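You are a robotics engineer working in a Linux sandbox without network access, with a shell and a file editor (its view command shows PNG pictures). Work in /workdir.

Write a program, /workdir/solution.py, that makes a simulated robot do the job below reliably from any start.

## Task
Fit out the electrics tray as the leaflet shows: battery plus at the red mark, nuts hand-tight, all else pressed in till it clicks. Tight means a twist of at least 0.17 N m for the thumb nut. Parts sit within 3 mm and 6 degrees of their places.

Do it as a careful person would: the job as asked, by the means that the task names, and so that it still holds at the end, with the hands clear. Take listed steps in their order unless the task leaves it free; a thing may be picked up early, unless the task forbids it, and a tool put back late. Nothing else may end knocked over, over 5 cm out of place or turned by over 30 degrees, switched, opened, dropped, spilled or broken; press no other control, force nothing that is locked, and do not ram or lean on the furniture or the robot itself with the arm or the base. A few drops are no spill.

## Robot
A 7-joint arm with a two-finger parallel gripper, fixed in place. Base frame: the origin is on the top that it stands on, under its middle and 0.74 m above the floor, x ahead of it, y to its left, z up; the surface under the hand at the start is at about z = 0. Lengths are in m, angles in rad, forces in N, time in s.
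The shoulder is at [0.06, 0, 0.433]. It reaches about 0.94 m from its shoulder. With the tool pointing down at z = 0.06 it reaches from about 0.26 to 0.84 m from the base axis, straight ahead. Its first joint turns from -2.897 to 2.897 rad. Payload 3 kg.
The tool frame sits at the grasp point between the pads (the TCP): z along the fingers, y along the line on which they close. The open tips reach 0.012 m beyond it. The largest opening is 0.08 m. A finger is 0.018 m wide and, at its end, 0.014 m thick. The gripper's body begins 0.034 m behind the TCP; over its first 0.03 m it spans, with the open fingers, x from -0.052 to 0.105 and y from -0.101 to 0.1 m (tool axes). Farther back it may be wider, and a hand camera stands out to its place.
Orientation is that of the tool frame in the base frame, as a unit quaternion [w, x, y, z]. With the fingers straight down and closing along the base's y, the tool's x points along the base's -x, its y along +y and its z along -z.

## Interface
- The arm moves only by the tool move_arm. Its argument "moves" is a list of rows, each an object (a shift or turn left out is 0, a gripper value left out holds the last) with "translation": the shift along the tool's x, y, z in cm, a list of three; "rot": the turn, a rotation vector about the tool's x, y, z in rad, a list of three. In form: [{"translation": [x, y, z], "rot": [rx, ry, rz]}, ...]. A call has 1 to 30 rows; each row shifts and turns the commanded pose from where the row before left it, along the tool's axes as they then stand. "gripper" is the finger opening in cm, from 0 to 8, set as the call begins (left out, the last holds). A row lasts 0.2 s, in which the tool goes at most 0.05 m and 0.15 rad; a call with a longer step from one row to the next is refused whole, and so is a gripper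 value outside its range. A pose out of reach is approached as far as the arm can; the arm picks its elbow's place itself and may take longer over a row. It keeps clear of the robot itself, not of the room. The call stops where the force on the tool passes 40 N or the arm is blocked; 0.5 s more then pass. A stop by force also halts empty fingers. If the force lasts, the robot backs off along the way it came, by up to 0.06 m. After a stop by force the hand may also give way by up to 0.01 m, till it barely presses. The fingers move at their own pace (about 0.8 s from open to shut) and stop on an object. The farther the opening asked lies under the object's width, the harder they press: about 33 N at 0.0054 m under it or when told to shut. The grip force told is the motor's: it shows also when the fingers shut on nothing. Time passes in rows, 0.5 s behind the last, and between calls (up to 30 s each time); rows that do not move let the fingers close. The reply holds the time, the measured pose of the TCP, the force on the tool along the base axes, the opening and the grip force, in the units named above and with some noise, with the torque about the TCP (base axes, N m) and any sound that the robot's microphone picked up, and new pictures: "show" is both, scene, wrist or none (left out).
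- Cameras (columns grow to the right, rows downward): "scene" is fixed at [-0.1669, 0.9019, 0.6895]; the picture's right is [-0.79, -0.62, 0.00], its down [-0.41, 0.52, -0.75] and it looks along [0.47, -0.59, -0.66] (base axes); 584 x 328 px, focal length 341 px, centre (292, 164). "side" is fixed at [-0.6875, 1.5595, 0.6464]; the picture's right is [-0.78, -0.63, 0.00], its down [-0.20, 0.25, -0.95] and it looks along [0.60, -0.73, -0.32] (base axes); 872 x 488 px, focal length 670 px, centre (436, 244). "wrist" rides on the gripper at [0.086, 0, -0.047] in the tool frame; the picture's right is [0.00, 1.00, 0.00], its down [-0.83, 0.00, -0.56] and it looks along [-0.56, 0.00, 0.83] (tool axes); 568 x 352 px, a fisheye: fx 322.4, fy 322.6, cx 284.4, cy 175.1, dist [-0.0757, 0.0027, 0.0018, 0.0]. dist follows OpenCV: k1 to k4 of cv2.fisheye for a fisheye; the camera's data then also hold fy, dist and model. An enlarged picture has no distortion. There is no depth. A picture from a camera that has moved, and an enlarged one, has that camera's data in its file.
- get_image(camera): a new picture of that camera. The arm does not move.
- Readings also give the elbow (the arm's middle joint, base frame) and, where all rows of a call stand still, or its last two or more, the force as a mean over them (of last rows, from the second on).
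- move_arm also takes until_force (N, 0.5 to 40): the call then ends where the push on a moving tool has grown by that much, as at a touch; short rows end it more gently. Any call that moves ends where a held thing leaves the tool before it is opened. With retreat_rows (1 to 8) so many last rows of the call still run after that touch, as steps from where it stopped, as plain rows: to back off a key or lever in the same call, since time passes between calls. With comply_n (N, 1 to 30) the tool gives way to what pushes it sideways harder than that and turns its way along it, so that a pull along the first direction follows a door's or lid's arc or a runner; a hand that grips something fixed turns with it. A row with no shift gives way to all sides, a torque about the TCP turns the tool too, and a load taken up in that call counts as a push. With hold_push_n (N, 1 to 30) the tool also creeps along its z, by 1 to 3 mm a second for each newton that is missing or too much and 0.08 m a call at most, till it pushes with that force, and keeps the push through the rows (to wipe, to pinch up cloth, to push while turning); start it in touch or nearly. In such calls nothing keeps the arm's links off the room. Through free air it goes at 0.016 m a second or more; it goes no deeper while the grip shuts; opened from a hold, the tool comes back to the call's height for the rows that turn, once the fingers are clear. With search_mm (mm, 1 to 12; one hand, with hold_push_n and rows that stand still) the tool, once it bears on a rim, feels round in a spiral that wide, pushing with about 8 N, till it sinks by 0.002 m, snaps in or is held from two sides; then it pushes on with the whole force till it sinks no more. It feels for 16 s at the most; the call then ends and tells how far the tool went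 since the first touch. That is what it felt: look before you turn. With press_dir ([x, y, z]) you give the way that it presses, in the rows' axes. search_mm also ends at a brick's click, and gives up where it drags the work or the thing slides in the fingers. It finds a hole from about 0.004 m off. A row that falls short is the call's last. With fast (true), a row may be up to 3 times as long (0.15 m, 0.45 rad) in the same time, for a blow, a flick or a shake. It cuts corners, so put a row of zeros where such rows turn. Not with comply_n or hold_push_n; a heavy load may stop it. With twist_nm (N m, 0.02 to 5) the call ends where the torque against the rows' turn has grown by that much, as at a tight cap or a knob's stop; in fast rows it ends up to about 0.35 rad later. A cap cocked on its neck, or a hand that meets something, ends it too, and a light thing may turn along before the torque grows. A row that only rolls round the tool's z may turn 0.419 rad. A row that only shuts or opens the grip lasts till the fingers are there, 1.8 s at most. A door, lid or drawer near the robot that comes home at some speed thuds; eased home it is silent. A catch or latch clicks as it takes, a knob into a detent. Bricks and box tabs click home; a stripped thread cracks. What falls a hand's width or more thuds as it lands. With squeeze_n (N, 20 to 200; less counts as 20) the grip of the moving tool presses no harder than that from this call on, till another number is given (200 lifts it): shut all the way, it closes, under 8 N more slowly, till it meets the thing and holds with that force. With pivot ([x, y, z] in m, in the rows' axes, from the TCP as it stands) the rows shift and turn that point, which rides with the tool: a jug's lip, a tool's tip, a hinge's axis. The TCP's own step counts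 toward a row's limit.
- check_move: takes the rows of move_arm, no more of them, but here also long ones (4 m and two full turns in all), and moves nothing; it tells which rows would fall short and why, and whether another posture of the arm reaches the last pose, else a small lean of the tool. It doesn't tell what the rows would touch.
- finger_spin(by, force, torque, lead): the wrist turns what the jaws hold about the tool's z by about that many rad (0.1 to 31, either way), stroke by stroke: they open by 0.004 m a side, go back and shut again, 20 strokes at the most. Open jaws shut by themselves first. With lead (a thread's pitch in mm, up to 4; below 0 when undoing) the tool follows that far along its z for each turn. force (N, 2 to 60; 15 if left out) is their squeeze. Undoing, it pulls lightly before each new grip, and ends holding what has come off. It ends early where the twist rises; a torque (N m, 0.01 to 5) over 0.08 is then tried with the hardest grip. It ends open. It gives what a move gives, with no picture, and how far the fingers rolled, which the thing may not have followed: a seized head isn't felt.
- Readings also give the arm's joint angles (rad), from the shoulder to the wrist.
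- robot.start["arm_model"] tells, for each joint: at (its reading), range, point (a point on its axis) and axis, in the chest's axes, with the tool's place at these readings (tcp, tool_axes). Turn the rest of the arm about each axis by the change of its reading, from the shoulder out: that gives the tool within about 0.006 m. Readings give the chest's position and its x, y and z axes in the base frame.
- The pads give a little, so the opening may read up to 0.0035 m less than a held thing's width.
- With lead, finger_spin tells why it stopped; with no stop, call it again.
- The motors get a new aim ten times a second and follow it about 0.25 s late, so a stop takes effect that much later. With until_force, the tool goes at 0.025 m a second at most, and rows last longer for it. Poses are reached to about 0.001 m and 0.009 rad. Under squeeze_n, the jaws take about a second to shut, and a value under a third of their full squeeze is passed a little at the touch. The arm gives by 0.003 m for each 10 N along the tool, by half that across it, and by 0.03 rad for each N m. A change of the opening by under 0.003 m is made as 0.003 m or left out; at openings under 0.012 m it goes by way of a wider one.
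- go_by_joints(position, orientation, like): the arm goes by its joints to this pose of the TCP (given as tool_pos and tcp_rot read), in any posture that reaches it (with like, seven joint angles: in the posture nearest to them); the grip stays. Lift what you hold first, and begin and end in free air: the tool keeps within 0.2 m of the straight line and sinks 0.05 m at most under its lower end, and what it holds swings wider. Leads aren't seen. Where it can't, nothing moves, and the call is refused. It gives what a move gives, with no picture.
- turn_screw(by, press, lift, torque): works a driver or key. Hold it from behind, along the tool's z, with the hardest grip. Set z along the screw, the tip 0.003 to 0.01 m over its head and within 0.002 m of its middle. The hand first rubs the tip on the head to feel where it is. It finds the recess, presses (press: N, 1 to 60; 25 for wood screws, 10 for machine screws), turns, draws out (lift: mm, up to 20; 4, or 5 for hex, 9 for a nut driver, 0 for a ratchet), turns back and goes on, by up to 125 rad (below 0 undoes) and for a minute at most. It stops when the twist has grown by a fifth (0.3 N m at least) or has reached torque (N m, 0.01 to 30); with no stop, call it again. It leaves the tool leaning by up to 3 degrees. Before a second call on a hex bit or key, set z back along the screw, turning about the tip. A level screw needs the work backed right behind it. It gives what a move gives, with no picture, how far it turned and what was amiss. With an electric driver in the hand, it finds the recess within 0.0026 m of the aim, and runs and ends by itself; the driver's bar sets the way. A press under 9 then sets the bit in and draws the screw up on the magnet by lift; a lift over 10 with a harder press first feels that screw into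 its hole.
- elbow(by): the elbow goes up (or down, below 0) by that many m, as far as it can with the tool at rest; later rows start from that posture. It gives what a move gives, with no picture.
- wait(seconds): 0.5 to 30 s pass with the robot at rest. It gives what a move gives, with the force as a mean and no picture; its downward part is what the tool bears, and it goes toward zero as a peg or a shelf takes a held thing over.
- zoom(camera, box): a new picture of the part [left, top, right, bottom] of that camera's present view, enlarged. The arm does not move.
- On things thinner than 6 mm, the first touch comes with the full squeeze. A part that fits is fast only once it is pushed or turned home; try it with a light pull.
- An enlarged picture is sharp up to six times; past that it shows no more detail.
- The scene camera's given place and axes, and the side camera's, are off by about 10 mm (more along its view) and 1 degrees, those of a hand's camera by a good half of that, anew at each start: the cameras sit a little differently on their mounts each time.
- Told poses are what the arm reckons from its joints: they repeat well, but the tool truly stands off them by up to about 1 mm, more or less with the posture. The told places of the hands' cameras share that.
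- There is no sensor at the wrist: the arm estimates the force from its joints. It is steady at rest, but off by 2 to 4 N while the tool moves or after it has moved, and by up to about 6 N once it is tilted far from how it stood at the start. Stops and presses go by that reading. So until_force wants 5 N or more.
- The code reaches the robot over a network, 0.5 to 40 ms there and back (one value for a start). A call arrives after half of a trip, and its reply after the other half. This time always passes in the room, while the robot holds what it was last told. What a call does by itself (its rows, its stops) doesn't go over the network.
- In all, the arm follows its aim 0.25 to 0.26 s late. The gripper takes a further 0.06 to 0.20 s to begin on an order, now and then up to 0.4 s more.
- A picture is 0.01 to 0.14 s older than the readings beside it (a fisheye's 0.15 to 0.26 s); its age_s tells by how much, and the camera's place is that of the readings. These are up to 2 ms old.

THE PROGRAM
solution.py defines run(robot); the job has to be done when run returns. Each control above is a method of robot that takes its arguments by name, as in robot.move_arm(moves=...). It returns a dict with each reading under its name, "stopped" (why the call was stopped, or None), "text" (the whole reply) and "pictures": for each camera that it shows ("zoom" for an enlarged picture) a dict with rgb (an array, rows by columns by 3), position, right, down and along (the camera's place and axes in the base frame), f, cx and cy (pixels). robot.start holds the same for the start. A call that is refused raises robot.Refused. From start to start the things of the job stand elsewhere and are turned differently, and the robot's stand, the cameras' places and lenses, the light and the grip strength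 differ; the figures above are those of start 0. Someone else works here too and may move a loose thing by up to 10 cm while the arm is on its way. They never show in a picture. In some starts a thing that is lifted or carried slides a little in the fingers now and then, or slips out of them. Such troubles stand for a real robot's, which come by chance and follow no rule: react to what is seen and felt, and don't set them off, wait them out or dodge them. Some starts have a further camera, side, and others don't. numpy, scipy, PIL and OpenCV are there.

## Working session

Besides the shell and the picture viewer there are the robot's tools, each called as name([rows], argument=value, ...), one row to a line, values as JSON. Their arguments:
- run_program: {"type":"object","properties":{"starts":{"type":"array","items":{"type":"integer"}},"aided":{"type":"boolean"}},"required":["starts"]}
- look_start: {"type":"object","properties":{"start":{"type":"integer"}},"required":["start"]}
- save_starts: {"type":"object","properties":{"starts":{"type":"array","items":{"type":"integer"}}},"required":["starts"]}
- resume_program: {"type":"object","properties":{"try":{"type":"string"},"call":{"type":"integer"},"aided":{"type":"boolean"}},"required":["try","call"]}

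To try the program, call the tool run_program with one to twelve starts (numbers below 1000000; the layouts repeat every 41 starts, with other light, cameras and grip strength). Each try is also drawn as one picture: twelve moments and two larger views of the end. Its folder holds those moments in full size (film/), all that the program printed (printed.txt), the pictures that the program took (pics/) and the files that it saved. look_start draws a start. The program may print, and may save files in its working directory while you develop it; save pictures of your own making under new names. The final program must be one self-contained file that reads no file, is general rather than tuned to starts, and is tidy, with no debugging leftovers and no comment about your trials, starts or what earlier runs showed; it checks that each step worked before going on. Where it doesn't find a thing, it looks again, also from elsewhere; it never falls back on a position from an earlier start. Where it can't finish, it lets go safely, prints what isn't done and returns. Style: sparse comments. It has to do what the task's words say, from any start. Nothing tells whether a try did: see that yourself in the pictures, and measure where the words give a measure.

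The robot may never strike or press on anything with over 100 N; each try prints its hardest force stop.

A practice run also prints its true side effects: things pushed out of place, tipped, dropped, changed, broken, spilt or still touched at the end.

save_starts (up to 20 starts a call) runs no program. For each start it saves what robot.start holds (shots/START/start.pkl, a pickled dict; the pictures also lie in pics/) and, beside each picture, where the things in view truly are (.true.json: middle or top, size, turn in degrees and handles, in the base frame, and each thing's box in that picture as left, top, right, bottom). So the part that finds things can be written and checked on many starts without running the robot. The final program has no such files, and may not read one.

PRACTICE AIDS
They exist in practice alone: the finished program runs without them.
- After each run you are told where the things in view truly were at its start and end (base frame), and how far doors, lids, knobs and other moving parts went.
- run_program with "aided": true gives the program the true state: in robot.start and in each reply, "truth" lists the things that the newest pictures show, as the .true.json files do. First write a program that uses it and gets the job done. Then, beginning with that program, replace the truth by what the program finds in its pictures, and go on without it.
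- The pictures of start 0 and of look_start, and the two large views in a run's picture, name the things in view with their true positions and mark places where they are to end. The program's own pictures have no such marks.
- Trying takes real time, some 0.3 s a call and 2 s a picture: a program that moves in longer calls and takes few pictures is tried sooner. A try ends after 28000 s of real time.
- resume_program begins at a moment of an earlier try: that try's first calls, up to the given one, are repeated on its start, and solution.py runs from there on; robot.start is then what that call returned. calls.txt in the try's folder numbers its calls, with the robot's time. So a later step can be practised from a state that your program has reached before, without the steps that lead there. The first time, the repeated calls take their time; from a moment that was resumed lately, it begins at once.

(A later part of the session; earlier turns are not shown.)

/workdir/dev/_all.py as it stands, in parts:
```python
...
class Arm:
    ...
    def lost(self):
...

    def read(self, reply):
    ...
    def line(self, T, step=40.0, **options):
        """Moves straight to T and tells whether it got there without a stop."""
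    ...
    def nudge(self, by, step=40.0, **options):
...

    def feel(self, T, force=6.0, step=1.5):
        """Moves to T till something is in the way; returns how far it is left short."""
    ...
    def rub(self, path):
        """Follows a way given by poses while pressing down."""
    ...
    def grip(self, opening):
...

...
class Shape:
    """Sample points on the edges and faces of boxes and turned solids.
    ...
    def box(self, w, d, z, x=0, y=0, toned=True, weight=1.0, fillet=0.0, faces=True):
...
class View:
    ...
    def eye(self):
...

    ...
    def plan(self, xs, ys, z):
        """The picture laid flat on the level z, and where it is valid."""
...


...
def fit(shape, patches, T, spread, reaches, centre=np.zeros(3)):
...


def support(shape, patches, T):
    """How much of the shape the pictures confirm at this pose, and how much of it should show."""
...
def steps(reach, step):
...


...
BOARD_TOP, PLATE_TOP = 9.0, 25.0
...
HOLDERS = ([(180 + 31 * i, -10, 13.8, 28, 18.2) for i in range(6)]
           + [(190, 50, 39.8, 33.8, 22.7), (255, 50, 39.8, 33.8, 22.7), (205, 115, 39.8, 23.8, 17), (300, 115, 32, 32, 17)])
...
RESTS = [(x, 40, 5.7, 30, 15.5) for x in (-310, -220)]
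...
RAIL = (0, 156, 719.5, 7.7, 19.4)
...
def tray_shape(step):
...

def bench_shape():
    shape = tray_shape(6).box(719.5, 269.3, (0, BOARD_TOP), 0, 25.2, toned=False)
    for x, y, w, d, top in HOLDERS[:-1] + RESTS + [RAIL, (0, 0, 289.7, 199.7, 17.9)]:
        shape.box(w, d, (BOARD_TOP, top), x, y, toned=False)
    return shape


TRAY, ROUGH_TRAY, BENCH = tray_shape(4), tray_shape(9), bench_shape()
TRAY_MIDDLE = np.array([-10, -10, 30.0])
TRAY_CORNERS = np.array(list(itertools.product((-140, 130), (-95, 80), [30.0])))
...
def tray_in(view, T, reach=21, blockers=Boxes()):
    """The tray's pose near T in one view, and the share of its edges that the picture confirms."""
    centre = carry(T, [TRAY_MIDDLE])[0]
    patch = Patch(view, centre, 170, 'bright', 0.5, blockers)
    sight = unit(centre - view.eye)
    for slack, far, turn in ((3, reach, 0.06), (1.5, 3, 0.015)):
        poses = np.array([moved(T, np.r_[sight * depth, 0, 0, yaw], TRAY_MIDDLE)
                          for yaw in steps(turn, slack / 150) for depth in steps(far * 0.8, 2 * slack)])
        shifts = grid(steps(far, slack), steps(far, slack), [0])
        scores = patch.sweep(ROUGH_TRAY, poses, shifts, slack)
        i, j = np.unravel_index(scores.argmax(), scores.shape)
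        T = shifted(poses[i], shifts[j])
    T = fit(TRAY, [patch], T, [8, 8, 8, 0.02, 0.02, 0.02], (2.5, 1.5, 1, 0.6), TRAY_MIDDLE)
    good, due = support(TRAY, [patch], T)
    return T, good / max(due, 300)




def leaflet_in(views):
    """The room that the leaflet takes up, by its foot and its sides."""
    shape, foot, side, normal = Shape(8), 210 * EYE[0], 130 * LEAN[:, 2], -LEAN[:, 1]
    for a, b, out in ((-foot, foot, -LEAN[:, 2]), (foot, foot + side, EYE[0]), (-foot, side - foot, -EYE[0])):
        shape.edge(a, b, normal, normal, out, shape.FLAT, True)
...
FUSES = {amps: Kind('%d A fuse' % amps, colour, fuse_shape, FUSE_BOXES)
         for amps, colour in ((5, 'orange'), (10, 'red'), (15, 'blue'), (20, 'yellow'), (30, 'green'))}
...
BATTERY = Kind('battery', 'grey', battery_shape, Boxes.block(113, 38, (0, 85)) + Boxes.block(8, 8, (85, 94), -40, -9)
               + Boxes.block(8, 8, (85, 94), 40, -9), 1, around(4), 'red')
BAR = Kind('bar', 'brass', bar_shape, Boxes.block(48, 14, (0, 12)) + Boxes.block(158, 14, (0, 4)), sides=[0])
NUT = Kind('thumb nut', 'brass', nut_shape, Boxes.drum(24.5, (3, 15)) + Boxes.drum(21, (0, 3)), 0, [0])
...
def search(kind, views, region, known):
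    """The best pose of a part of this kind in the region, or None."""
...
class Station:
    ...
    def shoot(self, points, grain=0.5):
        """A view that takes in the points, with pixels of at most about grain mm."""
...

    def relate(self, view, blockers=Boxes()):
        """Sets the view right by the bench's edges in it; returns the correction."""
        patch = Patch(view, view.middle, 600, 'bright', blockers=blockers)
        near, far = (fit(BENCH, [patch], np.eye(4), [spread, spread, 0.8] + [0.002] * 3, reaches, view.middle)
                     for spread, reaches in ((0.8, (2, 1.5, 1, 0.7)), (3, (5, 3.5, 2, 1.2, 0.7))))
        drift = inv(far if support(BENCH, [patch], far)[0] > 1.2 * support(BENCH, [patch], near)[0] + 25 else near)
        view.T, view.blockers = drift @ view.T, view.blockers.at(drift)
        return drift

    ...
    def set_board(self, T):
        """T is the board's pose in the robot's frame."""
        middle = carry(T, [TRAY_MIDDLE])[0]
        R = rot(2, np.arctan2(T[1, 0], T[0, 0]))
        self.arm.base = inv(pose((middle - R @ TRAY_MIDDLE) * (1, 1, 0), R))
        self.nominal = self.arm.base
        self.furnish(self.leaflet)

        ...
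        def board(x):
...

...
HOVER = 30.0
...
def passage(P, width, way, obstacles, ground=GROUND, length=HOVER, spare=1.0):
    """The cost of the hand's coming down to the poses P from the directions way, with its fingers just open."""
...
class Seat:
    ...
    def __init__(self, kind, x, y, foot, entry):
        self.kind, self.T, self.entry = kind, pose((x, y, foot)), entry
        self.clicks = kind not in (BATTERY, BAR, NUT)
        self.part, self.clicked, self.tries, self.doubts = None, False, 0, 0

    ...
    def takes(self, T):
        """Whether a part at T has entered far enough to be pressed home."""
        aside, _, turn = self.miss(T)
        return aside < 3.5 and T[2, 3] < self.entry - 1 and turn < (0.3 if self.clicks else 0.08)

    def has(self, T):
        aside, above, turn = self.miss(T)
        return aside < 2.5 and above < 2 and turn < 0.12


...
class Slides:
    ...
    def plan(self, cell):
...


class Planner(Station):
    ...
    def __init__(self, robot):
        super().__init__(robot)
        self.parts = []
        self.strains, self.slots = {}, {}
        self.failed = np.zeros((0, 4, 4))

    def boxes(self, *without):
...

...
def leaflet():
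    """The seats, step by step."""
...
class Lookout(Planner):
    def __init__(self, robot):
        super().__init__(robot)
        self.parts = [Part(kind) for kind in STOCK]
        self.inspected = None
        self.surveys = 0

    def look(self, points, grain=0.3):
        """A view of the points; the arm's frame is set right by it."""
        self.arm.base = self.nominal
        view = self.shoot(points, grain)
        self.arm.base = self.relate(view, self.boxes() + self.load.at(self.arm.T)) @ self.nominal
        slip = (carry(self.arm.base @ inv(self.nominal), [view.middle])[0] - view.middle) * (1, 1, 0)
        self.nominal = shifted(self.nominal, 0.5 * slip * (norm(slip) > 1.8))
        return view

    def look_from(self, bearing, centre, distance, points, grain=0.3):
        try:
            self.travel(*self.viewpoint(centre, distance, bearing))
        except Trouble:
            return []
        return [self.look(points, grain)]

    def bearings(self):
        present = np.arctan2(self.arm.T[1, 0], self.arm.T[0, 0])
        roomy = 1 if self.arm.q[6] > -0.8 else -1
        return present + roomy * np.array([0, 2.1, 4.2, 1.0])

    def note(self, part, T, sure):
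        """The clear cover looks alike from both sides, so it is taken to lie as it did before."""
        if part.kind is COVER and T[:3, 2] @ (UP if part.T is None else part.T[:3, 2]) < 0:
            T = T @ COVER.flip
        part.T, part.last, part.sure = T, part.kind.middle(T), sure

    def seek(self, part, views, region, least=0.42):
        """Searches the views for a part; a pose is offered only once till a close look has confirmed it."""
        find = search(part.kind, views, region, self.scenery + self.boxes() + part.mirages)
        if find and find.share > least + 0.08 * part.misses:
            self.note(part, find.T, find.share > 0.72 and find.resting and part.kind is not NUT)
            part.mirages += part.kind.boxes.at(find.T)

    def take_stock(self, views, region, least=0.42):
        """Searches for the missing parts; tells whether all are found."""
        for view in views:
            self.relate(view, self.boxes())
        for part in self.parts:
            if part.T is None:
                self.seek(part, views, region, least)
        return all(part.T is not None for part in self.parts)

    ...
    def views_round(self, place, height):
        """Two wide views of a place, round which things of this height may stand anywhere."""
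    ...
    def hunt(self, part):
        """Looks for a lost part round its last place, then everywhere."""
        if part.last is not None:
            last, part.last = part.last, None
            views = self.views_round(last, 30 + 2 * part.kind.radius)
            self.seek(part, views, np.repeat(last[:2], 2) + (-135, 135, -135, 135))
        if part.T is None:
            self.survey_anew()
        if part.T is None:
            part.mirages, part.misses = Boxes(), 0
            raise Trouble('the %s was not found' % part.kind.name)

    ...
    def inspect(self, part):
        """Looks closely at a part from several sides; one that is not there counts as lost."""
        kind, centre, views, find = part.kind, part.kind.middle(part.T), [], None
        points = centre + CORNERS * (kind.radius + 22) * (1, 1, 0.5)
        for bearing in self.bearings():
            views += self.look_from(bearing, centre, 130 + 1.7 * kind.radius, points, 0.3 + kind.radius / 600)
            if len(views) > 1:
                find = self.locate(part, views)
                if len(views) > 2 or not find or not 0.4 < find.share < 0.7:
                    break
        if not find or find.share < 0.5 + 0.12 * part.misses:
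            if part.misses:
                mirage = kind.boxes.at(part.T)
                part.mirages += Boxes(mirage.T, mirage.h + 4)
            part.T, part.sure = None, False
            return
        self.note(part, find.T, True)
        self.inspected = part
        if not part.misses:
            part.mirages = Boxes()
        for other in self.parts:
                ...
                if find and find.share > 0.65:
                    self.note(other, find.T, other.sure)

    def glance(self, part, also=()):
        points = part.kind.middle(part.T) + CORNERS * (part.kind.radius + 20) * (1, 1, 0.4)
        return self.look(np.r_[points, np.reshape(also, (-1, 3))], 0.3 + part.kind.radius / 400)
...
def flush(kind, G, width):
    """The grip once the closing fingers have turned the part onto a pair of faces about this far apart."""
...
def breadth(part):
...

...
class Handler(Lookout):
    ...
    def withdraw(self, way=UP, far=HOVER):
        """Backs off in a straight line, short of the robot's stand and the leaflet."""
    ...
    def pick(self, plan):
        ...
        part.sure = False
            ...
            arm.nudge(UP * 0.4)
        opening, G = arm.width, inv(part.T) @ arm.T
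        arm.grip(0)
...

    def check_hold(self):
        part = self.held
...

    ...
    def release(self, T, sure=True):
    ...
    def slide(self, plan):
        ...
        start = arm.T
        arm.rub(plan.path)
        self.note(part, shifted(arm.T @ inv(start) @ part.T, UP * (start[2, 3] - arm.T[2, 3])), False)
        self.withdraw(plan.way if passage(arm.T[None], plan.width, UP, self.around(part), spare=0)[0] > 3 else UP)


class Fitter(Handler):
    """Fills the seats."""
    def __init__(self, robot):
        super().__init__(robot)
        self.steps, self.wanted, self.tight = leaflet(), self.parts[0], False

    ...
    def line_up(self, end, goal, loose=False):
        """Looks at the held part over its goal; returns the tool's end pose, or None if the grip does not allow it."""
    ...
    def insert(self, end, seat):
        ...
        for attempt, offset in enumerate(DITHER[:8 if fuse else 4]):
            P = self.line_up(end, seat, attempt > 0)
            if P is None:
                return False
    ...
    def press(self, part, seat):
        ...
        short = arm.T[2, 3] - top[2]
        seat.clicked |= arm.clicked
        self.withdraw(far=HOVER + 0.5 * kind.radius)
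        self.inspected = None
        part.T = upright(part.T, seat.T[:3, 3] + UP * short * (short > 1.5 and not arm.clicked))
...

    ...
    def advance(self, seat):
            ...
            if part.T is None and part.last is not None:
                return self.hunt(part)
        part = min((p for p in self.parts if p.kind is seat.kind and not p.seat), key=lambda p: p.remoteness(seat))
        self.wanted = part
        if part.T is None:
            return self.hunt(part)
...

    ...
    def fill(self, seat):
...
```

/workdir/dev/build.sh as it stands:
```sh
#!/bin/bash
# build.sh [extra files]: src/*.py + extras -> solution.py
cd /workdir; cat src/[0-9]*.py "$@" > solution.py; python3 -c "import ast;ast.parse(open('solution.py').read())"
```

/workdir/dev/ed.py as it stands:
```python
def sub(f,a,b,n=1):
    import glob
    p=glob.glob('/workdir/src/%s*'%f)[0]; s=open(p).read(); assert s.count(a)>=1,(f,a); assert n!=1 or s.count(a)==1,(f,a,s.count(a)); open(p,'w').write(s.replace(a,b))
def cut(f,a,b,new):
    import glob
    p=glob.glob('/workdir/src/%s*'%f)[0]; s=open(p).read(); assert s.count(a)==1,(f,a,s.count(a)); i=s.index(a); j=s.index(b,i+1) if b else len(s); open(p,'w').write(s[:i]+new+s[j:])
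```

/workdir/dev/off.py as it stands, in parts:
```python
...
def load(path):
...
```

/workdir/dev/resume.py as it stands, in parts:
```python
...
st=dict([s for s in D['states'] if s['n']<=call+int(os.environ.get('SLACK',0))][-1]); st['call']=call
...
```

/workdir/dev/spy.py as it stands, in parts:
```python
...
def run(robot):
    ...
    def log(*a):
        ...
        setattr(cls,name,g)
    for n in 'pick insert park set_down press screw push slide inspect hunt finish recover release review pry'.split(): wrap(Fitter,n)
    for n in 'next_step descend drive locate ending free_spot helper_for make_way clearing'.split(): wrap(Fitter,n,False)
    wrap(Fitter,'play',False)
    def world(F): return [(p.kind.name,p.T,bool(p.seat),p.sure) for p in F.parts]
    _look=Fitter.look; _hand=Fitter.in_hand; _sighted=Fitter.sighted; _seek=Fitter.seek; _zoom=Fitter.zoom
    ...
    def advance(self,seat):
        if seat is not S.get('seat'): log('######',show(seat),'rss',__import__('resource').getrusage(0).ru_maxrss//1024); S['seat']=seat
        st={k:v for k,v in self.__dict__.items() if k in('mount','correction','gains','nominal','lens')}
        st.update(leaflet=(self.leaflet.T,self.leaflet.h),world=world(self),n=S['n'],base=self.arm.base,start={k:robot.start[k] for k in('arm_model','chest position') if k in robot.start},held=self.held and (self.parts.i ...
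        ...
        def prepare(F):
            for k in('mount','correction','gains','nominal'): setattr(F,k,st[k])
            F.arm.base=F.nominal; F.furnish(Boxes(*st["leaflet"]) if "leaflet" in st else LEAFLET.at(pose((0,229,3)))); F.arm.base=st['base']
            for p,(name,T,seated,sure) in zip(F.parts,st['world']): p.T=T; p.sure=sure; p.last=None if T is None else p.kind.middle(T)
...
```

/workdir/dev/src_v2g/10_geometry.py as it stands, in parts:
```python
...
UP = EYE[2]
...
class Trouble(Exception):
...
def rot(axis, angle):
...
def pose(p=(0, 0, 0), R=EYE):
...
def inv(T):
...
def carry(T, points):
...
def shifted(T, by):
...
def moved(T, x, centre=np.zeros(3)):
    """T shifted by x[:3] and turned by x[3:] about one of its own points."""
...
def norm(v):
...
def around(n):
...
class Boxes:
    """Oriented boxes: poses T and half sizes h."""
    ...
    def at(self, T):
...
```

```bash
cd /workdir; cp -r src dev/src_v2h; python3 - <<'EOF'
import glob,re,numpy as np
for f in sorted(glob.glob('runs/049_*/log.txt')+glob.glob('runs/050_*/log.txt')):
    d=[]
    for l in open(f):
        m=re.search(r'drift \[(.*?)\] tool \[(.*?)\]',l)
        if m:
            a=np.array(m.group(1).split(),float); t=np.array(m.group(2).split(),float)
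            d.append((np.hypot(*a[:2]),abs(t[0])<145 and abs(t[1])<100))
    d=np.array(d); t=d[:,1]>0
    txt=open(f).read()
    print(f[5:-8],len(d),'tray>1.8:',(d[t,0]>1.8).sum(),'board>1.8:',(d[~t,0]>1.8).sum(),'p90 %.1f %.1f'%(np.percentile(d[t,0],90),np.percentile(d[~t,0],90)),'press',len(re.findall(r' press <',txt)),'recover',txt.count(' recover'),'drives',txt.count(' drive '),'inserts',len(re.findall(r' insert \[',txt)))
EOF
cat > dev/e.py <<'EOF'
from ed import *
cut('40','def bench_shape():','TRAY_MIDDLE =','''def bench_shape(tray=True, board=True):
    shape = tray_shape(6).box(289.7, 199.7, (BOARD_TOP, 17.9), toned=False) if tray else Shape(6)
    if board:
        shape.box(719.5, 269.3, (0, BOARD_TOP), 0, 25.2, toned=False)
        for x, y, w, d, top in HOLDERS[:-1] + RESTS + [RAIL]:
            shape.box(w, d, (BOARD_TOP, top), x, y, toned=False)
    return shape


TRAY, ROUGH_TRAY = tray_shape(4), tray_shape(9)
BENCH, TRAY_ALONE, BOARD_ALONE = bench_shape(), bench_shape(board=False), bench_shape(tray=False)
''')
sub('40','''    return T, good / max(due, 300)



''','''    return T, good / max(due, 300)


def frame_of(T):
    """The level frame that goes with a pose of the tray."""
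    R = rot(2, np.arctan2(T[1, 0], T[0, 0]))
    return inv(pose((carry(T, [TRAY_MIDDLE])[0] - R @ TRAY_MIDDLE) * (1, 1, 0), R))

''')
sub('50','''        middle = carry(T, [TRAY_MIDDLE])[0]
        R = rot(2, np.arctan2(T[1, 0], T[0, 0]))
        self.arm.base = inv(pose((middle - R @ TRAY_MIDDLE) * (1, 1, 0), R))
        self.nominal = self.arm.base
''','''        self.arm.base = self.nominal = frame_of(T)
''')
sub('50','def relate(self, view, blockers=Boxes()):','def relate(self, view, blockers, shape=BENCH):')
sub('50','near, far = (fit(BENCH,','near, far = (fit(shape,')
sub('50','if support(BENCH, [patch], far)[0] > 1.2 * support(BENCH, [patch], near)[0]','if support(shape, [patch], far)[0] > 1.2 * support(shape, [patch], near)[0]')
cut('70','        self.surveys = 0','    def look_from','''        self.surveys = 0
        self.tray_shift, self.shaken = None, False

    def look(self, points, grain=0.3):
        """A view of the points; the arm's frame is set right by it. Once the tray has slid, it has a frame of its own."""
        on_tray, frame, shape = (abs(np.mean(points, 0)[:2]) < (145, 100)).all(), self.nominal, BENCH
        if self.tray_shift is not None:
            frame, shape = (self.tray_shift @ frame, TRAY_ALONE) if on_tray else (frame, BOARD_ALONE)
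        self.arm.base = frame
        view = self.shoot(points, grain)
        drift = self.relate(view, self.boxes() + self.load.at(self.arm.T), shape)
        self.arm.base = drift @ frame
        slip = (carry(drift, [view.middle])[0] - view.middle) * (1, 1, 0)
        if norm(slip) > 1.8:
            self.nominal, self.shaken = shifted(self.nominal, slip / 2 * (not on_tray)), True
        return view

    def follow_tray(self):
        """Measures whether the tray has slid on the board."""
        found = []
        for bearing in self.bearings():
            for view in self.look_from(bearing, TRAY_MIDDLE, 280, TRAY_CORNERS, 0.5) if len(found) < 2 else ():
                T, share = tray_in(view, np.eye(4), 12, self.boxes())
                found += [self.nominal @ inv(self.arm.base) @ T] * int(share > 0.4)
        self.shaken = False
        if len(found) == 2 and norm(np.subtract(*carry(np.array(found), TRAY_CORNERS))[:, :2]).max() < 3:
            shift = frame_of(np.mean(found, 0))
            far = norm(carry(shift, TRAY_CORNERS) - TRAY_CORNERS).max()
            self.tray_shift = shift if far > 1.8 or self.tray_shift is not None else None

''')
cut('70','''        """Searches the views for a part; a pose''','    def take_stock','''        """Searches the views for a part; a pose is offered only once till a close look has confirmed it."""
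        find = search(part.kind, views, region, self.scenery + self.boxes() + part.mirages)
        if find and find.share > least + 0.08 * part.misses:
            self.note(part, find.T, find.share > 0.72 and find.resting and part.kind is not NUT)
            part.mirages += part.kind.boxes.at(find.T)

''')
sub('70','''            last, part.last = part.last, None
            views = self.views_round(last, 30 + 2 * part.kind.radius)
            self.seek(part, views, np.repeat(last[:2], 2) + (-135, 135, -135, 135))
''','''            region = np.repeat(part.last[:2], 2) + (-135, 135, -135, 135)
            views = self.views_round(part.last, 30 + 2 * part.kind.radius)
            for _ in range(3):
                self.seek(part, views, region)
                if part.T is None or part.sure or self.inspect(part):
                    break
            part.last = None if part.T is None else part.last
''')
sub('70','''one that is not there counts as lost."""''','''one that is not there counts as lost."""''')
sub('70','''            part.T, part.sure = None, False
            return
''','''            part.T, part.sure = None, False
            return False
''')
sub('70','''                    self.note(other, find.T, other.sure)

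''','''                    self.note(other, find.T, other.sure)
        return True

''')
sub('62','''        return aside < 3.5 and T[2, 3] < self.entry - 1''','''        return aside < 3.5 + self.play and T[2, 3] < self.entry - 1''')
sub('62','''        return aside < 2.5 and above < 2''','''        return aside < 2.5 + self.play and above < 2''')
sub('62','''        self.clicks = kind not in (BATTERY, BAR, NUT)
''','''        self.clicks, self.play = kind not in (BATTERY, BAR, NUT), 3.5 * (kind is NUT)
''')
sub('62','''        self.parts = []
        self.strains''','''        self.parts, self.steps = [], leaflet()
        self.strains''')
sub('80','''self.steps, self.wanted, self.tight = leaflet(), self.parts[0], False''','''self.wanted, self.tight = self.parts[0], False''')
cut('80','''        opening, G = arm.width, inv(part.T) @ arm.T''','    def check_hold','''        opening, before = arm.width, part.T
        self.clasp(plan, opening)
        plugged = any(seat.takes(part.T) for seats in self.steps for seat in seats)
        if not self.tug(plan) and kind.radius < 20 and not plugged:
            self.loosen(plan, P, opening)
        if part.seat:
            part.seat.part, part.seat.clicked, part.seat = None, False, None
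        self.held, self.load = part, kind.boxes.at(inv(part.G))
        part.T, part.mirages, part.misses = None, Boxes(), 0
        self.withdraw(plan.way, HOVER - 8)
        try:
            self.check_hold()
        except Trouble:
            part.T = before
            self.inspect(part)
            raise
        if arm.stopped and arm.T[2, 3] < P[2, 3] + 10:
            self.release(arm.T @ inv(part.G), False)
            raise Trouble('the %s is stuck' % kind.name)
        self.failed = self.failed[:-1]
        return True

    def clasp(self, plan, opening):
        part, arm, G = plan.part, self.arm, inv(plan.part.T) @ self.arm.T
        arm.grip(0)
        if arm.stopped:
            arm.nudge(UP * 0.8)
            arm.grip(0)
        part.G = flush(part.kind, G, arm.width)
        if not -4.2 < arm.width - breadth(part) < 2 + 4 * (not plan.flush) or arm.width < 0.9:
            part.misses = min(part.misses + (arm.width < 0.9), 2)
            arm.grip(opening)
            self.withdraw(plan.way)
            raise Trouble('the fingers missed the ' + part.kind.name)

    def tug(self, plan):
        """Lifts a little, with a light pull; tells whether the hand came up at all."""
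        return self.arm.feel(shifted(self.arm.goal, plan.way * 12), 9 + 5 * (plan.part.kind is BATTERY), 2.5) < 10

    def loosen(self, plan, P, opening):
        """Wiggles a wedged part under a light pull, with a new grip each time, till it comes up."""
        part, arm = plan.part, self.arm
        middle = part.kind.middle(part.T)
        centred = shifted(P, (middle - P[:3, 3]) * (1, 1, 0))
        if passage(centred[None], plan.width, UP, self.around(part))[0] < 6:
            P = centred
        plan.flush, self.shaken = False, True
        for _ in range(8):
            arm.grip(opening)
            arm.feel(P, 7, 3)
            self.clasp(plan, opening)
            for turn in (0, 0.3, -0.3, 0.3, 0):
                pull = 3 + np.clip(arm.T[2, 3] - P[2, 3], 0, 2.5)
                arm.line(moved(P, np.r_[pull * UP, turn * UP], carry(inv(P), [middle])[0]))
            if arm.width > breadth(part) - 6 and self.tug(plan) and not arm.stopped:
                return
        arm.grip(opening)
        self.withdraw(plan.way)
        raise Trouble('the %s is stuck' % part.kind.name)

''')
sub('80','''            P = self.line_up(end, seat, attempt > 0)
''','''            self.shaken |= attempt > 1
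            P = self.line_up(end, seat, attempt > 0)
''')
sub('80','''        seat.clicked |= arm.clicked
''','''        seat.clicked |= arm.clicked
        self.shaken |= short > 1.5
''')
sub('80','''                return self.hunt(part)
        part = min(''','''                return self.hunt(part)
        if self.shaken:
            self.follow_tray()
        part = min(''')
sub('80','''        arm.rub(plan.path)
''','''        arm.rub(plan.path)
        self.shaken |= arm.stopped
''')
EOF
cd dev; python3 e.py; grep -n "def carry" -A5 ../src/10_geometry.py
```

```text
049_start140 116 tray>1.8: 0 board>1.8: 0 p90 0.4 0.6 press 0 recover 0 drives 20 inserts 18
049_start141 140 tray>1.8: 0 board>1.8: 0 p90 1.0 1.1 press 2 recover 1 drives 19 inserts 19
049_start142 115 tray>1.8: 0 board>1.8: 0 p90 0.7 0.8 press 0 recover 3 drives 22 inserts 20
049_start143 135 tray>1.8: 0 board>1.8: 0 p90 0.5 0.6 press 1 recover 1 drives 22 inserts 18
049_start144 245 tray>1.8: 0 board>1.8: 0 p90 0.5 0.6 press 3 recover 8 drives 28 inserts 23
049_start146 151 tray>1.8: 0 board>1.8: 0 p90 0.6 0.9 press 1 recover 5 drives 27 inserts 23
049_start147 185 tray>1.8: 0 board>1.8: 0 p90 0.7 0.6 press 1 recover 8 drives 17 inserts 18
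049_start148 108 tray>1.8: 0 board>1.8: 0 p90 0.9 1.1 press 0 recover 1 drives 20 inserts 18
049_start150 107 tray>1.8: 0 board>1.8: 0 p90 0.6 0.7 press 0 recover 2 drives 19 inserts 18
050_start151 133 tray>1.8: 0 board>1.8: 0 p90 0.7 0.7 press 1 recover 1 drives 21 inserts 19
050_start152 137 tray>1.8: 0 board>1.8: 0 p90 0.8 0.7 press 0 recover 6 drives 20 inserts 21
050_start153 138 tray>1.8: 0 board>1.8: 0 p90 1.2 1.4 press 1 recover 2 drives 18 inserts 18
050_start154 165 tray>1.8: 0 board>1.8: 0 p90 1.3 1.3 press 1 recover 3 drives 33 inserts 22
050_start156 265 tray>1.8: 0 board>1.8: 0 p90 1.5 1.3 press 8 recover 14 drives 54 inserts 29
050_start157 129 tray>1.8: 0 board>1.8: 0 p90 0.6 0.9 press 2 recover 2 drives 20 inserts 19
050_start158 152 tray>1.8: 0 board>1.8: 0 p90 0.6 0.7 press 0 recover 4 drives 21 inserts 20
050_start160 157 tray>1.8: 0 board>1.8: 2 p90 0.9 1.1 press 0 recover 21 drives 5 inserts 6
050_start178 141 tray>1.8: 0 board>1.8: 0 p90 0.8 0.8 press 3 recover 1 drives 23 inserts 19
60:def carry(T, points):
61-    return np.asarray(points, float) @ np.swapaxes(T[..., :3, :3], -1, -2) + T[..., None, :3, 3]
62-
63-
64-def shifted(T, by):
65-    return pose(T[..., :3, 3] + by, T[..., :3, :3])
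```

```bash
cd /workdir/dev; cat > e.py <<'EOF'
from ed import *
sub('80','''        if not self.tug(plan) and kind.radius < 20 and not plugged:
''','''        if not (self.tug(plan, 9 + 5 * (kind is BATTERY)) or plugged or kind.radius > 20 or self.tug(plan, 12)):
''')
sub('80','def tug(self, plan):','def tug(self, plan, force):')
sub('80','9 + 5 * (plan.part.kind is BATTERY), 2.5) < 10','force, 2.5) < 10')
sub('80','''                arm.line(moved(P, np.r_[pull * UP, turn * UP], carry(inv(P), [middle])[0]))
            if arm.width > breadth(part) - 6 and self.tug(plan) and not arm.stopped:''','''                arm.line(moved(P, np.r_[pull * plan.way, turn * UP], carry(inv(P), [middle])[0]), until_force=18)
            if arm.width > breadth(part) - 6 and self.tug(plan, 9) and not arm.stopped:''')
EOF
python3 e.py
sed -i "s/for n in 'pick insert park set_down press screw push slide inspect hunt finish recover release review pry'/for n in 'pick insert park set_down press screw push slide inspect hunt finish recover release review pry loosen follow_tray'/" spy.py
python3 - <<'EOF'
s=open('/workdir/dev/spy.py').read()
s=s.replace("    def world(F):","""    _ft=Fitter.follow_tray; _ti=tray_in
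    def tray_in2(view,T,reach=21,blockers=Boxes()):
        r=_ti(view,T,reach,blockers); F=S['F']
        if reach==12: X=F.nominal@inv(F.arm.base)@r[0]; log('tray_in %.2f'%r[1],carry(X,[TRAY_MIDDLE])[0]-TRAY_MIDDLE,'yaw %.2f'%np.degrees(np.arctan2(X[1,0],X[0,0])))
        return r
    globals().update(tray_in=tray_in2)
    def ft(self):
        _ft(self)
        if self.tray_shift is not None: log('TRAY SHIFT',self.tray_shift[:2,3],'%.2f'%np.degrees(self.tray_shift[1,0]))
    Fitter.follow_tray=ft
    def world(F):""")
s=s.replace("if k in('mount','correction','gains','nominal','lens')}","if k in('mount','correction','gains','nominal','lens','tray_shift')}")
s=s.replace("            F.arm.base=F.nominal; F.furnish","            F.tray_shift=st.get('tray_shift'); F.arm.base=F.nominal; F.furnish")
open('/workdir/dev/spy.py','w').write(s)
EOF
cat > x.py <<'EOF'

LIMIT=900
def EXPERIMENT(F,log,S):
    arm=F.arm
    p=min([p for p in F.parts if p.kind is FUSES[10]],key=lambda p:norm(p.kind.middle(p.T)-(290,124,20)))
    F.inspect(p); p.moves=1
    F.steps[0][0].part=F.steps[0][1].part=F.parts[0]
    F.fill(F.steps[0][2])
    F.follow_tray()
EOF
python3 resume.py 050_start160 55 x.py
```

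```text
state of call 55 next [78, 133]
```

resume_program(try="050_start160", call=55, aided=true)

```text
start 160: the program ran to its end; ended at 185 s after 106 calls; force stops 0; side effects: none; picture: runs/057_start160/film.png
truly, at the start (base frame, m): scooter battery middle [0.395, 0.645, 0.056], turned -90.0 degrees; hold-down bar middle [0.325, 0.645, 0.022], turned -90.0 degrees; five amp fuse middle [0.199, 0.211, 0.012], turned -11.0 degrees; ten amp fuse middle [0.418, 0.126, 0.012], turned -75.0 degrees; fifteen amp fuse middle [0.416, 0.146, 0.012], turned -80.0 degrees; ten amp fuse middle [0.409, 0.089, 0.02], turned 136.0 degrees; twenty amp fuse middle [0.373, 0.098, 0.012], turned 142.0 degrees; thirty amp fuse middle [0.307, 0.144, 0.012], turned 10.0 degrees; thumb nut middle [0.27, 0.69, 0.017], turned -90.0 degrees; thumb nut middle [0.28, 0.619, 0.017], turned -157.0 degrees; terminal cap middle [0.143, 0.718, 0.008], turned -72.0 degrees; terminal cap middle [0.181, 0.627, 0.017], turned -67.0 degrees; square relay middle [0.371, 0.196, 0.021], turned -13.0 degrees; square relay middle [0.295, 0.079, 0.029], turned 46.0 degrees; ignition unit middle [0.474, 0.406, 0.012], turned -177.0 degrees; finned regulator middle [0.369, 0.141, 0.028], turned -90.0 degrees
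truly, at the end (base frame, m): scooter battery middle [0.395, 0.645, 0.056], turned -90.0 degrees; hold-down bar middle [0.325, 0.645, 0.022], turned -90.0 degrees; five amp fuse middle [0.199, 0.211, 0.012], turned -11.0 degrees; ten amp fuse middle [0.418, 0.126, 0.012], turned -75.0 degrees; fifteen amp fuse middle [0.416, 0.146, 0.012], turned -80.0 degrees; ten amp fuse middle [0.237, 0.428, 0.034], turned 90.0 degrees; twenty amp fuse middle [0.373, 0.098, 0.012], turned 142.0 degrees; thirty amp fuse middle [0.307, 0.144, 0.012], turned 10.0 degrees; thumb nut middle [0.27, 0.69, 0.017], turned -90.0 degrees; thumb nut middle [0.28, 0.619, 0.017], turned -157.0 degrees; terminal cap middle [0.143, 0.718, 0.008], turned -72.0 degrees; terminal cap middle [0.181, 0.627, 0.017], turned -67.0 degrees; square relay middle [0.371, 0.197, 0.021], turned -13.0 degrees; square relay middle [0.295, 0.08, 0.028], turned 46.0 degrees; ignition unit middle [0.474, 0.406, 0.012], turned -177.0 degrees; finned regulator middle [0.369, 0.141, 0.028], turned -90.0 degrees
robot 185 s, real 205 s, cpu 10 s, calls 161, rss 181
```

```bash
cd /workdir; cut -c1-190 runs/057_start160/log.txt | head -90
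```

```text
  55    0 inspect <10 A fuse [291.1 124.   19.8]>
  58   61  view 0 (568, 568) drift [ 0.2 -0.4  0.5] tool [281.4 122.4 117.6]/y-168,t-5
  61   66  view 1 (568, 568) drift [ 0.2 -0.1 -0.4] tool [294.9 133.1 115.8]/y70,t-5
  61   66  locate <10 A fuse [291.1 124.   19.8]> _ = Find([290.7 124.1  19.4] z[-0.0, -0.0, 1.0] 0.93 R) ERR[-0.3  0.1 -0.6] tilt 0/1 
  61   66 = True 
  61   66 ###### [10 A fuse -48] rss 116
  61   66 next_step <10 A fuse [290.7 124.1  19.4]> [10 A fuse -48] = Plan(0.9 10 A fuse P=[286.7 120.   34.6]/y46,t0 Seat-48^0 w19 ) 
  61   66 pick Plan(0.9 10 A fuse P=[286.7 120.   34.6]/y46,t0 Seat-48^0 w19 )
  65   71  view 2 (568, 568) drift [ 0.4  0.3 -0.4] tool [286.6 120.2  74.8]/y46,t0
  65   71  sighted 10 A fuse True Find([290.8 124.2  19.4] z[-0.0, -0.0, 1.0] 0.92 R) ERR[-0.2  0.2 -0.6] tilt 0/1  moved 0.3
  68   76  descend [286.8 120.1  34.6]/y45,t0 [0. 0. 1.] 7.23 = -0.15 
  70   78  . move [286.5 120.6  34.6] F [ 0.2 -1.   2.2] w18.1 ['stopped in row 3: UF']
  71   79  . move [286.5 120.6  34.8] F [ 0.1 -0.8  2.4] w18.1 ['stopped in row 3: UF']
  71   79  loosen Plan(0.9 10 A fuse P=[286.7 120.   34.6]/y46,t0 Seat-48^0 w19 ) [286.8 120.1  34.6]/y45,t0 31.50
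  80   89   . move [290.8 124.   39.5] F [-1.4 -1.2  1.5] w17.9 ['stopped in row 3: UF']
  89  100   . move [290.5 123.1  38.3] F [-2.3 -1.1  0.2] w18.0 ['stopped in row 3: UF']
  99  111 = True 
 101  112 view 3 (568, 568) drift [-0.   0.2  0. ] tool [291.6 124.6  74.2]/y45,t0
 101  112 in_hand 1.50 shift [ 0.9 -0.6 -2.8] turn [ 1.   0.8 -1. ] w18.3 ERR[-1.3 -1.2  0.8] tilt 0/2
 101  112 ending <10 A fuse None> 19.30 [10 A fuse -48] = Plan(3.9   Slot-98^2  ) 
 101  112 park [-98.  -48.   26.8]/y0,t180 [10 A fuse -98]
 107  124  view 4 (568, 568) drift [ 0.4 -0.   0.1] tool [-95.9 -47.9  68.8]/y0,t-1
 107  124  in_hand 1.56 shift [-0.8 -0.7  0.2] turn [ 0.3 -2.7  0.1] w18.3 ERR[-0.8 -0.   0.2] tilt 2/2
 113  130  descend [-96.5 -46.9  48.9]/y0,t2 = 0.42 
 113  130  release [-98. -48.  25.]/y0,t180 False
 115  132 = True 
 115  132 follow_tray 
 119  135  view 5 (568, 568) drift [ 0.2  0.1 -0.3] tool [-65.6  -9.8 229.8]/y-1,t-5
 119  135  tray_in 0.84 [-0.2 -0.1  0.5] yaw 0.01
 123  140  view 6 (569, 970) drift [ 0.2 -0.2 -0. ] tool [ 18.1  37.  230. ]/y-121,t-5
 123  140  tray_in 0.69 [-0.2  0.2  0.2] yaw 0.05
 123  140 inspect <10 A fuse [-98.  -48.   34.5]>
 126  143  view 7 (568, 568) drift [ 0.3 -0.1  0.2] tool [-103.3  -56.   132.3]/y-121,t-5
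 129  148  view 8 (568, 568) drift [-0.1  0.   0. ] tool [-102.8  -39.2  131.9]/y-241,t-5
 129  148  locate <10 A fuse [-98.  -48.   34.5]> _ = Find([-97.5 -47.9  34.5] z[0.15, -0.0, 0.99] 0.86 R) ERR[-0.5  0.1  0.5] tilt 8/4 
 129  148 = True 
 129  148 next_step <10 A fuse [-97.5 -47.9  34.5]> [10 A fuse -48] = Plan(1.1 10 A fuse P=[-101.1  -47.8   53.4]/y-181,t-10 Seat-48^0 w19 ) 
 129  148 pick Plan(1.1 10 A fuse P=[-101.1  -47.8   53.4]/y-181,t-10 Seat-48^0 w19 )
 134  154  view 9 (568, 568) drift [ 0.  -0.2  0.1] tool [-100.2  -48.1   94.2]/y-181,t-9
 134  154  sighted 10 A fuse True Find([-97.  -47.8  34.5] z[0.15, -0.01, 0.99] 0.99 R) ERR[-0.   0.2  0.5] tilt 8/4  moved 0.6
 137  159  descend [-100.6  -47.6   53.4]/y-182,t-10 [0. 0. 1.] 5.24 = 0.37 
 140  163 = True 
 140  163 insert [-48. -48.  25.]/y0,t180 [10 A fuse -48]
 144  165  view 10 (568, 568) drift [ 0.  -0.4  0.2] tool [-54.5 -48.3  75.4]/y-179,t-1
 144  165  in_hand 1.57 shift [-0.3  0.6 -0.1] turn [-1.  -1.  -0.4] w17.9 ERR[-0.2  0.  -0. ] tilt 1/3
 149  173   . move [-55.5 -47.7  51.6] F [-0.2  0.   2.8] w17.9 ['heard: snap', 'stopped in row 12: UF']
 149  173  drive [-54.6 -47.6  52.8]/y-180,t-1 [10 A fuse -48] = -1.22 
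 150  174  release [-48.8 -48.1  25. ]/y0,t180
 154  177  view 11 (568, 568) drift [ 0.2 -0.4  0.1] tool [-53.4 -46.8  88.6]/y-180,t-1
 154  177  sighted  True Find([-47.9 -48.   34.5] z[0.0, -0.0, 1.0] 0.96 R) ERR[ 0.1 -0.   0.5] tilt 0/2  moved 1.1
 154  177 = True 
 154  177 finish <10 A fuse [-47.9 -48.   34.5]> [10 A fuse -48]
 154  177 follow_tray 
 157  180  view 12 (568, 568) drift [ 0.1 -0.2  0.1] tool [ 45.5  -9.6 229.8]/y-180,t-5
 157  180  tray_in 0.80 [-0.1  0.2  0.1] yaw 0.08
 161  185  view 13 (568, 959) drift [ 0.3 -0.1 -0.3] tool [-37.2  37.8 229.7]/y-59,t-5
 161  185  tray_in 0.77 [-0.3  0.1  0.4] yaw 0.00
```

```bash
cd /workdir; for f in runs/049_*/log.txt runs/050_*/log.txt; do echo $f $(grep "######" $f | awk '{print $NF}' | uniq | tr '\n' ' '); done; sed -n 742,778p runs/050_start156/log.txt | cut -c1-200; grep -n "^def clearance" -A32 src/*.py | cut -d- -f2- | cut -c1-150; grep -n "^def passage" -A22 src/60*.py | cut -c1-150
```

```text
runs/049_start140/log.txt 494 1601
runs/049_start141/log.txt 303 406 1588
runs/049_start142/log.txt 287 1530
runs/049_start143/log.txt 293 367 465 1388
runs/049_start144/log.txt 300 1537
runs/049_start146/log.txt 327 329 1571
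runs/049_start147/log.txt 311 467 1555
runs/049_start148/log.txt 298 305 330 1521
runs/049_start150/log.txt 298 323 1536
runs/050_start151/log.txt 295 1530
runs/050_start152/log.txt 302 363 378 1525
runs/050_start153/log.txt 284 1528
runs/050_start154/log.txt 312 334 1530
runs/050_start156/log.txt 312 330 369 1549
runs/050_start157/log.txt 305 428 1574
runs/050_start158/log.txt 300 326 1533
runs/050_start160/log.txt 302
runs/050_start178/log.txt 298 1542
1257 1682  view 171 (568, 568) drift [1.  0.8 0.6] tool [375.3 103.4 131. ]/y-90,t-5
1260 1686  view 172 (568, 568) drift [-0.   0.5 -0.4] tool [376.6  96.2 130.2]/y-210,t-5
1260 1686  locate <flasher [368.3  97.6  19.8]> _ = Find([368.5  97.9  20. ] z[0.91, 0.2, -0.36] 0.77 free)  
1260 1686 next_step <flasher [368.5  97.9  20. ]> [flasher 30] = Plan(7.8 flasher P=[373.5  99.1  22.6]/y12,t0 floor w28 ) 
1260 1686 pick Plan(7.8 flasher P=[373.5  99.1  22.6]/y12,t0 floor w28 )
1264 1695  view 173 (568, 568) drift [1.5 0.2 0.9] tool [374.9  99.   73.5]/y13,t0
1264 1695  sighted flasher True Find([369.3  97.5  20. ] z[0.91, 0.2, -0.36] 0.78 R)   moved 1.0
1270 1703   . move [375.2  98.6  22.2] F [ 0.9 -2.7 -0.7] w39.3 ['stopped in row 11: UF']
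1270 1703  descend [374.3  98.6  22.6]/y12,t0 [0. 0. 1.] 14.00 = -0.37 
1274 1707 = True 
1274 1707 set_down [-26.3   3.2  13.9]/y-7,t-89 [flasher 30]
1274 1707  free_spot <flasher None> [-26.3   3.2  13.9]/y-7,t-89 27.79 [375.   99.6  56.5] [flasher 30] = [463.1 166.9  13.9]/y-209,t-89 
1278 1714  view 174 (568, 568) drift [0. 0. 0.] tool [439.3 179.3  37.1]/y-209,t-21
1278 1714  in_hand 1.30 shift [-2.1 -1.2 -0.9] turn [-0.3 -2.7 -0.4] w26.9 
1281 1718  . move [440.9 177.9  18.3] F [-0.1 -2.5  1.3] w26.9 ['stopped in row 5: UF']
1282 1719  . move [440.9 177.9  18.3] F [ 0.  -2.   1.9] w26.9 ['stopped in row 3: UF']
1283 1720  release [462.7 167.1  13.9]/y-209,t-89 True
1285 1722 next_step <flasher [444.4 177.4  13.9]> [flasher 30] = Plan(4.5 flasher P=[435.7 182.4  18.4]/y-29,t-30 floor w28 ) 
1285 1722 pick Plan(4.5 flasher P=[435.7 182.4  18.4]/y-29,t-30 floor w28 )
1290 1729  view 175 (568, 568) drift [0. 0. 0.] tool [435.6 182.2  68. ]/y-29,t-29
1290 1729  sighted flasher True Find([444.9 177.6  13.9] z[-0.86, 0.5, 0.0] 0.86 R)   moved 0.7
1296 1736  descend [436.2 182.6  18.4]/y-30,t-30 [0. 0. 1.] 14.00 = -0.37 
1299 1740 = True 
1299 1740 set_down [0. 0. 0.]/y0,t180 [flasher 30]
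1299 1740  free_spot <flasher None> [0. 0. 0.]/y0,t180 27.78 [436.3 181.9  52.8] [flasher 30] = [440. 180.   0.]/y-45,t180 
1303 1748  view 176 (568, 568) drift [0. 0. 0.] tool [437.4 183.4  51.2]/y-232,t59
1303 1748  in_hand 1.77 shift [-2.4 -1.2  1.4] turn [ 0.1 -1.9  0.2] w26.9 
1306 1753  . move [436.4 182.7  33.6] F [-1.7 -0.4  2.6] w26.9 ['stopped in row 6: UF']
1307 1753  release [439.9 179.9   0. ]/y-45,t180 True
1309 1756 next_step <flasher [439.9 179.9  21. ]> [flasher 30] = Plan(0.5 flasher P=[441.8 179.4  32.7]/y-195,t0 Seat30^0 w28 ) 
1309 1756 pick Plan(0.5 flasher P=[441.8 179.4  32.7]/y-195,t0 Seat30^0 w28 )
1314 1763  view 177 (568, 568) drift [-0.4  0.2  0.5] tool [441.3 179.7  82.8]/y-195,t0
1314 1763  sighted flasher True Find([439.5 179.8  21. ] z[-0.0, -0.0, 1.0] 0.93 R)   moved 0.4
1320 1770  descend [441.5 179.3  32.7]/y-195,t0 [0. 0. 1.] 14.00 = 0.31 
1323 1774 = True 
1323 1774 insert [30.  4. 25.]/y-150,t180 [flasher 30]
1328 1782  view 178 (568, 568) drift [-1.3  0.5  0.8] tool [28.8  2.6 85.8]/y60,t0
src/10_geometry.py:162:def clearance(movers, poses, obstacles, cap=12.0):
163-    """Gap of each moving box to the obstacles at each pose, up to cap."""
164-    poses = np.reshape(poses, (-1, 4, 4))
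165-    gaps = np.full((len(poses), len(movers.h)), float(cap))
166-    low, high = extents(obstacles.T, obstacles.h)
167-    low, high = low - cap, high + cap
168-    for first in range(0, len(poses), 400):
169-        T = poses[first:first + 400, None] @ movers.T
170-        lo, hi = extents(T, movers.h)
171-        m, n = np.nonzero(((lo.min(0)[:, None] < high) & (hi.max(0)[:, None] > low)).all(-1))
172-        k, i = np.nonzero(((lo[:, m] < high[n]) & (hi[:, m] > low[n])).all(-1))
173-        if len(k):
174-            gap = separation(T[k, m[i]], movers.h[m[i]], obstacles.T[n[i]], obstacles.h[n[i]])
175-            np.minimum.at(gaps.ravel(), (first + k) * len(movers.h) + m[i], gap.astype(float))
176-    return gaps
177-
178-
106:def passage(P, width, way, obstacles, ground=GROUND, length=HOVER, spare=1.0):
107-    """The cost of the hand's coming down to the poses P from the directions way, with its fingers just open."""
108-    cost, everything = np.zeros(len(P)), obstacles + ground
109-    way = np.broadcast_to(way, (len(P), 3))
110-    for w in np.unique(width):
111-        jaws = fingers(w, w + 2 * spare)
112-        tips, hand = Boxes(jaws.T[:2], jaws.h[:2]), jaws + HAND
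113-        index = np.nonzero(np.broadcast_to(width, len(P)) == w)[0]
114-        gap = np.full(len(index), 5.0)
115-        stages = [(tips, 0, obstacles, 0), (tips, 0, ground, None), (HAND, 0, everything, 2), (jaws, 0, obstacles, 0)]
116-        stages += [(jaws, far, everything, 0) for far in (4.5, 11, 20) if far < length]
117-        stages += [(hand, far, everything, 1) for far in np.arange(length, 8, -15)]
118-        for movers, far, things, margin in stages:
119-            if len(index):
120-                gaps = clearance(movers, shifted(P[index], way[index] * far), things, 5 + (margin or 0)).min(1)
121-                gap = np.where(gaps > 0.2, gap, -1) if margin is None else np.minimum(gap, gaps - margin)
122-                cost[index] = tightness(gap)
123-                index, gap = index[gap > -0.8], gap[gap > -0.8]
124-    return cost
125-
126-
127-def cheapest(costs, extras, limit=np.inf, budget=6000):
128-    """The index with the least cost once the extra costs, which are slow to reckon, are added; and that cost."""
```

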